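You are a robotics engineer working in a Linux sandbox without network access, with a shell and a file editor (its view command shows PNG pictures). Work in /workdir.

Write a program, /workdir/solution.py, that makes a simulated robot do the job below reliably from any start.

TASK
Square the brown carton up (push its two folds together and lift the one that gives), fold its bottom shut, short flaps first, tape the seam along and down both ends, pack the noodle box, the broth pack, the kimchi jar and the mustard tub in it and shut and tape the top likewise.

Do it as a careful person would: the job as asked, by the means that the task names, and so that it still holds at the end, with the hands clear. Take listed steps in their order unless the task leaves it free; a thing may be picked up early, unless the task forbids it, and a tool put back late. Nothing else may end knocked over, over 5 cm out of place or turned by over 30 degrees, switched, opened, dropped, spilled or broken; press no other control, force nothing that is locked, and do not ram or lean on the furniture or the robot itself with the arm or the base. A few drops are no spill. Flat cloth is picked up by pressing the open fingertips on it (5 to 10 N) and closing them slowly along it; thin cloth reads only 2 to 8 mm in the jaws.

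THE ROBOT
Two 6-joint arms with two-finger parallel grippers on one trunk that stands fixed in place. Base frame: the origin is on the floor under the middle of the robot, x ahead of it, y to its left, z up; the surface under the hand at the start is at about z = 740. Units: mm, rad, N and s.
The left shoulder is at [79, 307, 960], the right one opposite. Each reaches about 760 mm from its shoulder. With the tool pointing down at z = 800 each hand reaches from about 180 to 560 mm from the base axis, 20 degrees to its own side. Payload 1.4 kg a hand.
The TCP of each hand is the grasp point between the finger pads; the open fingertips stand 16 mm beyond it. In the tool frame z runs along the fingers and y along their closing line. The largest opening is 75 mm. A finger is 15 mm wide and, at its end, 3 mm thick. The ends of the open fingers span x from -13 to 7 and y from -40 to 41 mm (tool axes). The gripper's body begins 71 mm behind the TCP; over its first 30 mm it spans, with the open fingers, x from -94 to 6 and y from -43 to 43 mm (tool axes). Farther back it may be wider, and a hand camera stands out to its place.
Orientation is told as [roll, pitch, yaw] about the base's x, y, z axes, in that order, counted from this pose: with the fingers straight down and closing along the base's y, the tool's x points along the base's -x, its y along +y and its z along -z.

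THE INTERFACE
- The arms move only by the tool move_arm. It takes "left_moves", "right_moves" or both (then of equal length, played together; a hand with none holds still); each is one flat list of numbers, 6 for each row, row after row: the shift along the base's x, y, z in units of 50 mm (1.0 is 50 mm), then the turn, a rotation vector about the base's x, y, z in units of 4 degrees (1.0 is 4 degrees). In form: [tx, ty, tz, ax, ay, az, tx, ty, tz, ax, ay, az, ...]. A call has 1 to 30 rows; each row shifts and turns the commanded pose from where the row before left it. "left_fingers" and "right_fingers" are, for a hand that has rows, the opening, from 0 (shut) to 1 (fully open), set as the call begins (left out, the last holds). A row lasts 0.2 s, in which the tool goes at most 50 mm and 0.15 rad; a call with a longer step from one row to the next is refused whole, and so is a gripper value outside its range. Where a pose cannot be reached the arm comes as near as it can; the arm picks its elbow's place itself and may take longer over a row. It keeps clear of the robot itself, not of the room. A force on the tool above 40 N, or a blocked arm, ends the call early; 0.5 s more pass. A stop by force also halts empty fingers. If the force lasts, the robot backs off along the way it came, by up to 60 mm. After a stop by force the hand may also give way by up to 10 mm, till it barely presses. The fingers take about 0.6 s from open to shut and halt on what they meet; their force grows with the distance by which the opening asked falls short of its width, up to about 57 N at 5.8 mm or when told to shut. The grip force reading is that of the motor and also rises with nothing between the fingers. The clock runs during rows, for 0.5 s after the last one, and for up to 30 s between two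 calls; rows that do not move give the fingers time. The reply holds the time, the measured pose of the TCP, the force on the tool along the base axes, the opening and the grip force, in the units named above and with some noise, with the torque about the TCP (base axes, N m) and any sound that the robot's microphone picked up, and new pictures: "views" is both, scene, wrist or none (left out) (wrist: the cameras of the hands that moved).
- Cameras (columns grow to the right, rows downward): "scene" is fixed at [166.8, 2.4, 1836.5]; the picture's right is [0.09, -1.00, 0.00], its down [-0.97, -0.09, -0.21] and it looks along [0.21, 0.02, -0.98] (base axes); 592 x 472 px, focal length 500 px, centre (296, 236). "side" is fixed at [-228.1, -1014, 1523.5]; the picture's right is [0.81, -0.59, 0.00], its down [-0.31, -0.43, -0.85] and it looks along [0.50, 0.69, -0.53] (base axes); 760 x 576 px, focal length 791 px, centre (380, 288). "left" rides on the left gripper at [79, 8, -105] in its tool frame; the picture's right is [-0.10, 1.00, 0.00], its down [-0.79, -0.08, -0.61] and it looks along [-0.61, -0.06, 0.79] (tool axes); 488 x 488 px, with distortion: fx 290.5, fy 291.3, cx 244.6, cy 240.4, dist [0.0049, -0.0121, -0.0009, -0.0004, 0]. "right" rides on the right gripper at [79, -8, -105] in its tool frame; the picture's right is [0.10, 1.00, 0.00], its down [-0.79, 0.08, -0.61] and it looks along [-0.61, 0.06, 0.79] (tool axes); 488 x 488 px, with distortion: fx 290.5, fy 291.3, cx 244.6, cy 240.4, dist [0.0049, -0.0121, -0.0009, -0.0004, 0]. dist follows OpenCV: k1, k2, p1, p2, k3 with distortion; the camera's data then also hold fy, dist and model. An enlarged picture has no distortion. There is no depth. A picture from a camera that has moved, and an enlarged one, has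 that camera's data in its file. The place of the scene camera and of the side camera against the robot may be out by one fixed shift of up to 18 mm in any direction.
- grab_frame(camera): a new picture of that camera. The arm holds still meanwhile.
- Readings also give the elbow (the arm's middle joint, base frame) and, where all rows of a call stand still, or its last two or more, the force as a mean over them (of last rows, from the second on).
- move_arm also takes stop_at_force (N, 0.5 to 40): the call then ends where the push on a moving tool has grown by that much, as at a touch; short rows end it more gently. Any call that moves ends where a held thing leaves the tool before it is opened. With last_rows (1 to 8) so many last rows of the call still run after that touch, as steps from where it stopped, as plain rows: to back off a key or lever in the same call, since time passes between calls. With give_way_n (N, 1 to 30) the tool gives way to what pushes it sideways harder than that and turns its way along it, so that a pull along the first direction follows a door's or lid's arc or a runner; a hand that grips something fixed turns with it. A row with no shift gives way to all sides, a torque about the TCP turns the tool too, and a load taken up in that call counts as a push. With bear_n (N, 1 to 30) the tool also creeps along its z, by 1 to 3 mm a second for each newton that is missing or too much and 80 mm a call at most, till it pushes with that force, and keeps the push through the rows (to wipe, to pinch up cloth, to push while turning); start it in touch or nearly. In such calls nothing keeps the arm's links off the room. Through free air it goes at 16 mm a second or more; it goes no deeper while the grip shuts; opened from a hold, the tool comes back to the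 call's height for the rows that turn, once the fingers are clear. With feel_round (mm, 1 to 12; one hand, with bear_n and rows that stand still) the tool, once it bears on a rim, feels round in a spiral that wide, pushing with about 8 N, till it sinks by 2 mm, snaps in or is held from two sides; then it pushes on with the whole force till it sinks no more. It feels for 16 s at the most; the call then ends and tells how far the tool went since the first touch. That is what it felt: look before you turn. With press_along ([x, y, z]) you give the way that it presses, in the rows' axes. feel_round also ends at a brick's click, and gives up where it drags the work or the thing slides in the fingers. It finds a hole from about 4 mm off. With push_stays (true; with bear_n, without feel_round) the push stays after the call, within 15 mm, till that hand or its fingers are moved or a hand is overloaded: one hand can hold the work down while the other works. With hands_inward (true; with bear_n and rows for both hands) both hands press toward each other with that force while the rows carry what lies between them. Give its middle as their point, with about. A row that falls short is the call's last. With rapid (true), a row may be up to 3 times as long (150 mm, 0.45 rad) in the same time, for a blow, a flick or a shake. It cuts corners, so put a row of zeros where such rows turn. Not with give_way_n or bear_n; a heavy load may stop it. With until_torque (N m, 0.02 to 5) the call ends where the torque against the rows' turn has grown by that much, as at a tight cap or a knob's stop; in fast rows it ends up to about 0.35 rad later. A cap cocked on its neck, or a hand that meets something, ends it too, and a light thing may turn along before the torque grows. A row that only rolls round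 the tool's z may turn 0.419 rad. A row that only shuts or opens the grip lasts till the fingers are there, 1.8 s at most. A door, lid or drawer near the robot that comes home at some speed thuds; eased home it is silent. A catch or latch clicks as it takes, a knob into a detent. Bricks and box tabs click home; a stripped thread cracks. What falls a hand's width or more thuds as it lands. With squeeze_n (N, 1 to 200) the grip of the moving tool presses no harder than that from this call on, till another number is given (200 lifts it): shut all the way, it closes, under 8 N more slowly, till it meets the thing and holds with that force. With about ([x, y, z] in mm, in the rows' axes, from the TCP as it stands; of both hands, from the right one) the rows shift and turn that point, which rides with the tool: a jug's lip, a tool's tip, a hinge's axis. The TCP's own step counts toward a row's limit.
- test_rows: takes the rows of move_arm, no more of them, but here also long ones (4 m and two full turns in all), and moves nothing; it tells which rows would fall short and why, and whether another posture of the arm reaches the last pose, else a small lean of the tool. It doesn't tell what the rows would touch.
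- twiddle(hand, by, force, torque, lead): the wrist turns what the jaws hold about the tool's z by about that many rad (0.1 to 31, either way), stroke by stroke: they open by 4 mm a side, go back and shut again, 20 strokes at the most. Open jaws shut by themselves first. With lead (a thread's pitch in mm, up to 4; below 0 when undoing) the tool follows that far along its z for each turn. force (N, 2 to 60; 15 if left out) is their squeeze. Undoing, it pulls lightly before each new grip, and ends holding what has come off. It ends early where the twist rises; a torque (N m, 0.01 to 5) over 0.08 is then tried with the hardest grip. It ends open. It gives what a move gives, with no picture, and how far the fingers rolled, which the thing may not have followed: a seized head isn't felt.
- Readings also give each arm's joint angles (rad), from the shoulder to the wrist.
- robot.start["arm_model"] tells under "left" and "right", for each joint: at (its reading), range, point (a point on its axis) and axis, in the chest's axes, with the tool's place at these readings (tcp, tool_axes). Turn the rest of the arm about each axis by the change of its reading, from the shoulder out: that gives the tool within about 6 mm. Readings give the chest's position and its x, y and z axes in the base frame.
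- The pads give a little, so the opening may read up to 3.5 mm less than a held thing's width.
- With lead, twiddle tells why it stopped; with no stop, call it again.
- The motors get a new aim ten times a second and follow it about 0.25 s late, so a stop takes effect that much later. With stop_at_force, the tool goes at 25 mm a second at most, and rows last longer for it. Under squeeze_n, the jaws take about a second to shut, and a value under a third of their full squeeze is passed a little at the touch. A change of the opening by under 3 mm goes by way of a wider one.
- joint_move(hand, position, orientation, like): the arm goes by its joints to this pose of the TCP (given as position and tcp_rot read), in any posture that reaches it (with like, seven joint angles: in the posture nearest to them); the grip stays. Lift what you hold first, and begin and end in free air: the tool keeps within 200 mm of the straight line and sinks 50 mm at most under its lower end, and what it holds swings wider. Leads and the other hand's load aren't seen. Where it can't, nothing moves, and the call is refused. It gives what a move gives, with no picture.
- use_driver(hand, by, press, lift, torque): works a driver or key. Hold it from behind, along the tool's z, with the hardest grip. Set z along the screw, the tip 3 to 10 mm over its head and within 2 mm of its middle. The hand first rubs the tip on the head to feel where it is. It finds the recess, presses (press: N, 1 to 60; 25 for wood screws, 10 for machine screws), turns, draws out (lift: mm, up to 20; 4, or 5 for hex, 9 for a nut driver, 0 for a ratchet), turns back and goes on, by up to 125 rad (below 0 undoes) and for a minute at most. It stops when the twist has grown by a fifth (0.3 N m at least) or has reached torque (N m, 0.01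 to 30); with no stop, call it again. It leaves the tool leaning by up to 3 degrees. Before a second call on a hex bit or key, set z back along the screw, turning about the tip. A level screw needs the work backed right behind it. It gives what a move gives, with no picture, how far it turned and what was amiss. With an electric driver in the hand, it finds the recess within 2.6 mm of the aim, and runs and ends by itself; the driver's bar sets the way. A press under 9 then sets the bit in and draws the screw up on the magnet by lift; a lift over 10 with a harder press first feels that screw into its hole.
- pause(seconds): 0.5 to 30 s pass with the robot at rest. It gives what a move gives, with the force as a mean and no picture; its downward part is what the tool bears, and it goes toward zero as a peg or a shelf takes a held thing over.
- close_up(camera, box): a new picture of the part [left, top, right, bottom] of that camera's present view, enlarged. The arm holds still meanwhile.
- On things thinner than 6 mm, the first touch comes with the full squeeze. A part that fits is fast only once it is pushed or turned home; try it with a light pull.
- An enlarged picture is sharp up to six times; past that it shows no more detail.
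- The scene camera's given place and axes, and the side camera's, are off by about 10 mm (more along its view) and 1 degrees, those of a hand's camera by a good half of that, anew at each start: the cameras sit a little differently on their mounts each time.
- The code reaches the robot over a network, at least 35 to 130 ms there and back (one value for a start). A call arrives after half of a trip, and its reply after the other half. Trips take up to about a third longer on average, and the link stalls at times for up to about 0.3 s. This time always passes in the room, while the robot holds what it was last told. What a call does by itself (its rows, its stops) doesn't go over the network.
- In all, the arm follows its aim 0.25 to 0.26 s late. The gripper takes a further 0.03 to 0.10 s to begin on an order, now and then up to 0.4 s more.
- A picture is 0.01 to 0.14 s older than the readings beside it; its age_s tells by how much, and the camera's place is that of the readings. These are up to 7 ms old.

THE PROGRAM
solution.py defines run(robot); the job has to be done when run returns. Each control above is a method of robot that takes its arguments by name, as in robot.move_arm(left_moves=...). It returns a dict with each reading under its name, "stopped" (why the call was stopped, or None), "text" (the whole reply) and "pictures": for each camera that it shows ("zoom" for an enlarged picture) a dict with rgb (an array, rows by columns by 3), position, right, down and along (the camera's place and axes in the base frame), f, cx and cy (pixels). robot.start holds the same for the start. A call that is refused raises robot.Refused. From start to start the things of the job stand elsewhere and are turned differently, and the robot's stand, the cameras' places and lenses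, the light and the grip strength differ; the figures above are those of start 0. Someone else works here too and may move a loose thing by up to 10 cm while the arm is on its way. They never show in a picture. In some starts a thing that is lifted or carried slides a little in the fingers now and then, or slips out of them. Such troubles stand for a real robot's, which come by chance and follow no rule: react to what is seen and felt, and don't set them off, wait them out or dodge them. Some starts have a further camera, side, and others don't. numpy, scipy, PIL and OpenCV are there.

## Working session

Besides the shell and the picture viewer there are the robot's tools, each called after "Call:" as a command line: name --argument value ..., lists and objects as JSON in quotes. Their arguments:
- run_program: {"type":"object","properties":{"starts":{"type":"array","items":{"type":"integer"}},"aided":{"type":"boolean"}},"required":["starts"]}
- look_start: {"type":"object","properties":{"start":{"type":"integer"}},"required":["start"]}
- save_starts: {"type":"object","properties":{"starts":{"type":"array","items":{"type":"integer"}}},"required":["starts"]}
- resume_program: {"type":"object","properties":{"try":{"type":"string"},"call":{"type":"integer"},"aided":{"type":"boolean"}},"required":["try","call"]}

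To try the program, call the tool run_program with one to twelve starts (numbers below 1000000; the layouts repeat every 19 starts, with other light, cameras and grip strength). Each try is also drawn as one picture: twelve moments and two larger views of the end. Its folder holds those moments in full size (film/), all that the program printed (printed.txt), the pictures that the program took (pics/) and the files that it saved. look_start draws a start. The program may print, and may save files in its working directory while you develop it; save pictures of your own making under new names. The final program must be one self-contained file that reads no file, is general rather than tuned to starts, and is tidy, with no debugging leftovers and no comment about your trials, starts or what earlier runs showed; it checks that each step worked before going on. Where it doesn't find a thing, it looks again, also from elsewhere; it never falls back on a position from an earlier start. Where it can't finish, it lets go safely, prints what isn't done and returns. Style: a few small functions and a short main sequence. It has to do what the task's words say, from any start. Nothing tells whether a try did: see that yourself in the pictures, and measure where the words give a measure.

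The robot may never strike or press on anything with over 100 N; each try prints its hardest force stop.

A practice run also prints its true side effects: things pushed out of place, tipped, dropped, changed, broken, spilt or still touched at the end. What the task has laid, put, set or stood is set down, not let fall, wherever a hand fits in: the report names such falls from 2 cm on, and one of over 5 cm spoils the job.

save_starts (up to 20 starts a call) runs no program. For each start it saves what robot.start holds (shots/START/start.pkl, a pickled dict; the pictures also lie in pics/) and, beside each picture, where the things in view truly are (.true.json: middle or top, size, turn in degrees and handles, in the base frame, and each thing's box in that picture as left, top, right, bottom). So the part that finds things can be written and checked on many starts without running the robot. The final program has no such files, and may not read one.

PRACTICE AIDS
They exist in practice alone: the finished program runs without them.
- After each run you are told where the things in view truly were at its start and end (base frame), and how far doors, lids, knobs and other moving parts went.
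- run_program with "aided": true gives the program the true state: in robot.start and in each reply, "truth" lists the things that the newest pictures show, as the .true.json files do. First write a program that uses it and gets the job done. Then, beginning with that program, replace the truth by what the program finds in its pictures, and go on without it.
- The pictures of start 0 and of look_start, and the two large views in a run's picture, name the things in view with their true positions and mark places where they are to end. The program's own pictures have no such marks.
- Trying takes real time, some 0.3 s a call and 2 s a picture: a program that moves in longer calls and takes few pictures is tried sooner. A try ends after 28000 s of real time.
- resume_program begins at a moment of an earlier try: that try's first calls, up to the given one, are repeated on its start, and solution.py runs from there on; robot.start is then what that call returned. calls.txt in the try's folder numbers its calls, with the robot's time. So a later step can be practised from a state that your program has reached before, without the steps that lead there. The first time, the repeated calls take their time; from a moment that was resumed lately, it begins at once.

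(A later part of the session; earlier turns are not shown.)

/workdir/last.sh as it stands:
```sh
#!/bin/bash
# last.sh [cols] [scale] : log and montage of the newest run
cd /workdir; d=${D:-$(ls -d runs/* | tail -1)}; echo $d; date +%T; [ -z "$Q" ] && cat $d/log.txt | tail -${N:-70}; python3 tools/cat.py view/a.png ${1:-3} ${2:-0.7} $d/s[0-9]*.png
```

```bash
cd /workdir; ls; ls src exp tools; wc -l src/* exp/* tools/*
```

```text
build.sh
exp
last.sh
lg.sh
pics
runs
shots
solution.py
src
start0
tools
view
exp:
c1.py
e1.py
e2.py
e3.py
e4.py
e5.py
e6.py
e7.py
e8.py
f1.py
f2.py
flaplib.py
g1.py
g2.py
g3.py
g4.py
gunlib.py
holdlib.py
kin_old.py
motion_old.py
r1.py
rolllib.py
sq.py
t1.py
t2.py
t3.py

src:
dev.py
kin.py
motion.py

tools:
cat.py
chk.py
coll.py
lay.py
layouts.py
m.py
pinchkin.py
plat.py
rect.py
rollkin.py
rollkin2.py
stiff.py
t.py
tapekin.py
tapekin2.py
top.py
   61 src/dev.py
   67 src/kin.py
  126 src/motion.py
   35 exp/c1.py
   28 exp/e1.py
   27 exp/e2.py
   19 exp/e3.py
   22 exp/e4.py
   39 exp/e5.py
   18 exp/e6.py
   21 exp/e7.py
    4 exp/e8.py
    5 exp/f1.py
   15 exp/f2.py
   51 exp/flaplib.py
   41 exp/g1.py
   27 exp/g2.py
   21 exp/g3.py
   12 exp/g4.py
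   51 exp/gunlib.py
    8 exp/holdlib.py
   64 exp/kin_old.py
  129 exp/motion_old.py
    9 exp/r1.py
   58 exp/rolllib.py
   59 exp/sq.py
   11 exp/t1.py
   27 exp/t2.py
   38 exp/t3.py
   13 tools/cat.py
   17 tools/chk.py
   49 tools/coll.py
   27 tools/lay.py
    8 tools/layouts.py
   15 tools/m.py
   19 tools/pinchkin.py
    7 tools/plat.py
   13 tools/rect.py
   22 tools/rollkin.py
   15 tools/rollkin2.py
   31 tools/stiff.py
   14 tools/t.py
   24 tools/tapekin.py
   27 tools/tapekin2.py
   11 tools/top.py
 1405 total
```

View /workdir/view/a.png

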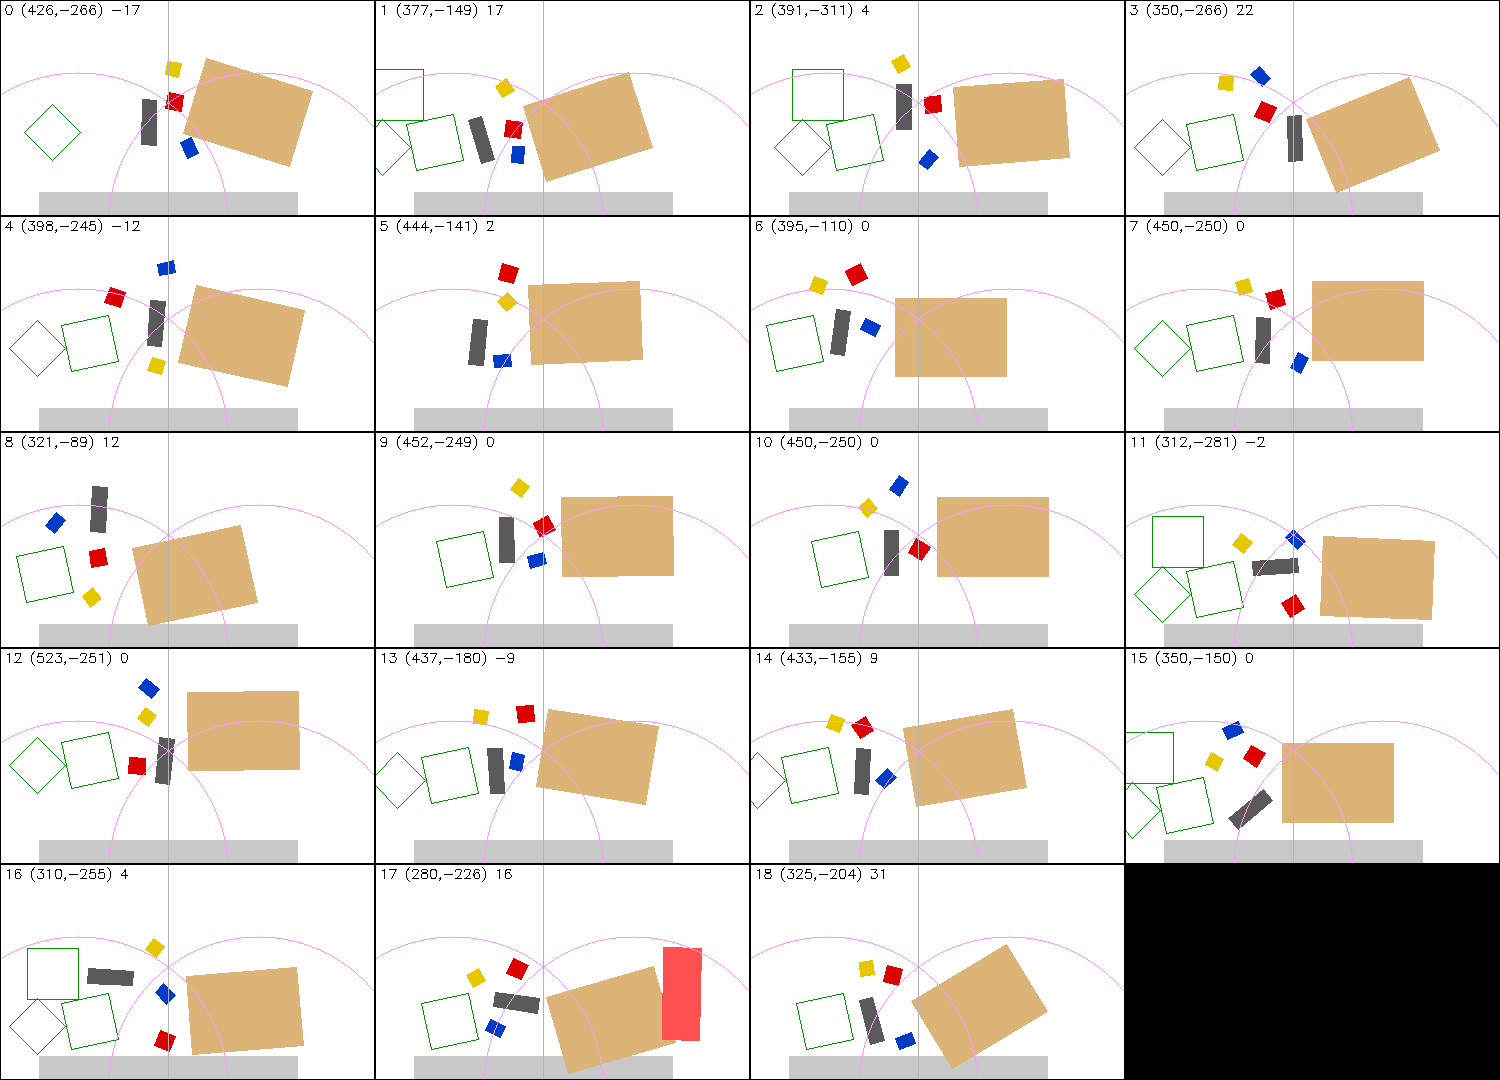

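```bash
cd /workdir; cat src/kin.py src/motion.py src/dev.py; cat build.sh lg.sh
```

```text
import numpy as np
import cv2
from scipy.spatial.transform import Rotation

TABLE = 740.0
X, Y, Z = np.eye(3)
DOWN = np.diag([-1.0, 1.0, -1.0])
RAD = np.pi / 180


def vec(*a):
    return np.array(a, float)


def unit(v):
    return np.asarray(v, float) / np.linalg.norm(v)


def turn(axis, deg):
    return cv2.Rodrigues(unit(axis) * deg * RAD)[0]


def rotvec(R):
    return Rotation.from_matrix(R).as_rotvec()


def aim(z, x):
    """Tool axes with the fingers along z and the camera's side toward x."""
    z = unit(z)
    x = unit(x - np.dot(x, z) * z)
    return np.column_stack([x, np.cross(z, x), z])


SHOULDER = {'left': vec(60, 300, 960), 'right': vec(60, -300, 960)}
LINKS = [(Z, 20 * X), (Y, 264 * Z), (Y, 252.2 * Z), (Y, 73.9 * Z), (X, 0 * Z), (Z, vec(44, 0, 166.3))]
LIMITS = np.array([[-2.5, 2.5], [-1.536, 2.06], [0.21, 2.814], [-1.296, 1.776], [-1.536, 1.536], [-2.06, 2.06]])


def chain(side, q):
    """Axis and place of each joint, and the tool's pose, at these joint angles."""
    p, R, hinges = SHOULDER[side], np.eye(3), []
    for (axis, link), angle in zip(LINKS, q):
        hinges.append((R @ axis, p))
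        R = R @ turn(axis, angle / RAD)
        p = p + R @ link
    return hinges, (p, R)


def joints(side, p, R):
    """The six joint angles for a tool pose, elbow up; the arm is stretched where the pose is too far."""
    w = p - R @ LINKS[5][1] - SHOULDER[side]
    azimuth = np.arctan2(w[1], w[0])
    L = turn(Z, -azimuth / RAD) @ R
    pitch = np.arctan2(L[0, 2], L[2, 2]) % (2 * np.pi)
    r = np.hypot(w[0], w[1]) - 20 - 73.9 * np.sin(pitch)
    h = w[2] - 73.9 * np.cos(pitch)
    bend = np.arccos(np.clip((r * r + h * h - 264.0 ** 2 - 252.2 ** 2) / (2 * 264.0 * 252.2), -1, 1))
    lift = np.arctan2(r, h) - np.arctan2(252.2 * np.sin(bend), 264.0 + 252.2 * np.cos(bend))
    across = vec(np.cos(pitch), 0, -np.sin(pitch))
    roll = np.arctan2(-across @ L[:, 1], across @ L[:, 0])
    return vec(azimuth, lift, bend, pitch - lift - bend, -np.arcsin(L[1, 2]), roll)


def slack(side, p, R):
    """How far (rad) the tightest joint is from its end at this pose; below 0: out of reach."""
    q = joints(side, p, R)
    return min((q - LIMITS[:, 0]).min(), (LIMITS[:, 1] - q).min())


TIP = vec(-3, 0, 16)
TCP = vec(0, 0, 0)
STIFFNESS = vec(400, 400, 400, 13, 10.5, 10) * 1000


class Failed(Exception):
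    """A step of the job could not be done."""


class Hand:
    """One arm. Its joints are springs, so it is aimed past where it is to be by what its loads bend it."""

    def __init__(self, rig, side):
        self.rig, self.side = rig, side
        self.weight, self.centre = 0.0, TCP
        self.sync()

    def read(self, name):
        return np.array(self.rig.last[self.side + '_' + name], float)

    @property
    def at(self):
        return self.read('position')

    @property
    def axes(self):
        return Rotation.from_euler('xyz', self.read('tcp_rot')).as_matrix() @ DOWN

    @property
    def force(self):
        return self.read('force')

    @property
    def width(self):
        return float(self.read('grip_width'))

    def where(self, point=TIP):
        return self.at + self.axes @ point

    def pose(self, P, R, push=TCP, point=TIP):
        """The aim that brings a point of the tool to P, with axes R, while it pushes there with this force."""
        p = P - R @ point
        q = joints(self.side, p, R)
        hinges, (reached, _) = chain(self.side, q)
        forces = [(P, push), (p + R @ self.centre, self.weight * Z)]
        torques = vec(*[sum(axis @ np.cross(at - place, f) for at, f in forces) for axis, place in hinges])
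        bent, R = chain(self.side, q + torques / STIFFNESS)[1]
        return p + bent - reached, R

    def swing(self, goal, steps=8):
        """The aims on the way to a goal when each joint turns evenly."""
        a, b = joints(self.side, self.p, self.R), joints(self.side, *goal)
        return [chain(self.side, a + (b - a) * k / steps)[1] for k in range(1, steps)] + [goal]

    def sync(self):
        """Work the aim out from the readings; right only where the tool touches nothing."""
        self.p, self.R = self.pose(self.at, self.axes, point=TCP)

    def go(self, *aims, fingers=None, **options):
        return self.rig.play({self: list(aims)}, {self: fingers}, **options)

    def shift(self, d, **options):
        return self.go((self.p + d, self.R), **options)

    def settle(self, P, R, point=TIP, **options):
        """Bring a point of the free tool closely to P."""
        self.go(self.pose(P, R, point=point), **options)
        self.sync()
        self.go(self.pose(P, R, point=point), speed=60)

    def touch(self, d, force=4):
        """Feel along d; True where the tool met something."""
        return not self.shift(d, speed=15, stop_at_force=force)

    def leave(self, d, **options):
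        """Go by d into free air."""
        self.shift(d, **options)
        self.sync()

    def grip(self, opening, rows=4, **options):
        return self.go(*[(self.p, self.R)] * rows, fingers=opening, **options)


class Rig:
    def __init__(self, robot):
        self.robot, self.last = robot, robot.start
        self.left, self.right = Hand(self, 'left'), Hand(self, 'right')

    def play(self, paths, fingers=None, speed=200.0, spin=35.0, **options):
        """Take the hands through their aims together (mm/s, degrees/s). True if nothing stopped them."""
        tracks = self.tracks(paths, speed, spin)
        count = len(next(iter(tracks.values()))) - 1
        for first in range(0, count, 30):
            call = dict(options)
            for hand, track in tracks.items():
                part = track[first:first + 31]
                call[hand.side + '_moves'] = [float(v) for (p0, R0), (p1, R1) in zip(part, part[1:])
                                              for v in np.r_[(p1 - p0) / 50, rotvec(R1 @ R0.T) / (4 * RAD)]]
                if fingers and fingers.get(hand) is not None:
                    call[hand.side + '_fingers'] = float(np.clip(fingers[hand], 0, 1))
                hand.p, hand.R = part[-1]
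            self.last = self.robot.move_arm(**call)
            stopped = self.last['stopped'] or 'out of reach' in self.last['text']
            if stopped:
                for hand in tracks:
                    hand.sync()
            TRACE(self, list(tracks))
            if stopped:
                return False
        return True

    @staticmethod
    def tracks(paths, speed, spin):
        tracks = {hand: [(hand.p, hand.R)] for hand in paths}
        for k in range(max(map(len, paths.values()))):
            legs = {hand: (tracks[hand][-1], path[min(k, len(path) - 1)]) for hand, path in paths.items()}
            rows = max(max(np.linalg.norm(p1 - p0) / speed, np.linalg.norm(rotvec(R1 @ R0.T)) / (spin * RAD))
                       for (p0, R0), (p1, R1) in legs.values())
            rows = max(1, int(np.ceil(rows / 0.2 - 1e-6)))
            for hand, ((p0, R0), (p1, R1)) in legs.items():
                w = rotvec(R1 @ R0.T)
                tracks[hand] += [(p0 + (p1 - p0) * t, Rotation.from_rotvec(w * t).as_matrix() @ R0)
                                 for t in np.arange(1, rows + 1) / rows]
        return tracks


# ---- development helpers
import json, pickle
np.set_printoptions(precision=1, suppress=True, linewidth=200)
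_LOG = open('log.txt', 'a')
def log(*a):
    print(*a, file=_LOG, flush=True)
def TRACE(rig, hands):
    r = rig.last
    s = ' | '.join('%s p%s e%s er%.1f F%s w%.1f sl%.2f' % (h.side[0], np.round(h.at).astype(int), np.round(h.at - h.p), np.linalg.norm(rotvec(h.axes @ h.R.T)) / RAD, np.round(h.force), h.width, slack(h.side, h.p, h.R)) for h in hands)
    log('  t%.1f' % r['t'], s, ('STOP ' + str(r['stopped'])[:110]) if r['stopped'] else '')
    extra = [l for l in r['text'].split('\n') if any(k in l for k in ('sound', 'short', 'heard', 'slid', 'click', 'thud'))]
    if extra: log('     !', ' / '.join(extra)[:250])
TRUTH = {}
def truth(r):
    T = {t['name'].replace('brown carton ', ''): t for t in r.get('truth', [])}
    TRUTH.update(T)
    return T
def tlog(T, tag=''):
    s = []
    for n in ('right wall', 'left wall', 'back wall'):
        if n in T: s.append('%s=%.0f' % (n[0] + 'W', T[n]['now']))
    for e in ('bottom', 'top'):
        for n in ('left', 'right', 'front', 'back'):
            k = '%s %s flap' % (n, e)
            if k in T: s.append('%s=%.0f' % (n[0] + e[0].upper(), T[k]['now']))
    for k in T:
        if k in ('brown carton', 'red tape gun'): s.append('%s %s yaw%s tilt%s' % (k, T[k]['centre'], T[k]['yaw'], T[k]['tilt']))
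        elif 'tape' in k or 'strip' in k: s.append(str(T[k]))
    log('TRUTH', tag, ' '.join(s))
def snap(rig, tag, cam='side', box=None):
    r = rig.robot.grab_frame(camera=cam) if box is None else rig.robot.close_up(camera=cam, box=[float(b) for b in box])
    pic = r['pictures']['zoom' if box is not None else cam]
    snap.n += 1
    cv2.imwrite('s%02d_%s.png' % (snap.n, tag), pic['rgb'][..., ::-1])
    T = truth(r); tlog(T, tag)
    return T, pic
snap.n = 0
def _proj(pic, P):
    d = np.asarray(P, float) - pic['position']
    return vec(pic['cx'] + pic['f'] * (d @ pic['right']) / (d @ pic['along']), pic['cy'] + pic['f'] * (d @ pic['down']) / (d @ pic['along']))
_CAMS = {}
def zoom(rig, tag, P, size=250, cam='side'):
    if cam not in _CAMS:
        _CAMS[cam] = rig.robot.start['pictures'].get(cam) or rig.robot.grab_frame(camera=cam)['pictures'][cam]
    pic = _CAMS[cam]
    c = _proj(pic, P); h = size * pic['f'] / ((np.asarray(P) - pic['position']) @ pic['along'])
    H, W = pic['rgb'].shape[:2]; hw, hh = min(h * W / H, W / 2), min(h, H / 2)
    c = np.clip(c, [hw, hh], [W - hw, H - hh])
    return snap(rig, tag, cam, [c[0] - hw, c[1] - hh, c[0] + hw, c[1] + hh])
def tip_at(h): return h.at + h.axes @ vec(-3, 0, 16)

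def wz(rig, tag, cam, P, size):
    _CAMS[cam] = rig.robot.grab_frame(camera=cam)['pictures'][cam]
    T, pic = zoom(rig, tag, P, size, cam)
    pickle.dump(pic, open(tag + '.pkl', 'wb'))
    return T
def quiet():
    global TRACE
    TRACE = lambda *a: None
#!/bin/bash
# build.sh files... : concatenates src files into solution.py
cd /workdir; cat src/kin.py src/motion.py src/dev.py "$@" > solution.py; python3 -m py_compile solution.py; rm -rf __pycache__
#!/bin/bash
/workdir/last.sh "$@" | sed 's/ sl0.[3-9][0-9]//g; s/ sl1.[0-9]*//g; s/red tape gun/gun/; s/ e\[[^]]*\]//g; s/\.0,/,/g; s/\.0\]/]/g; s/w0.0//g; s/\. / /g; s/  */ /g; s/the force on the tool changed.*/touch/' | sed "s/ [lrfb][WBT]=-\?0\b//g" | cut -c1-${W:-170}
```

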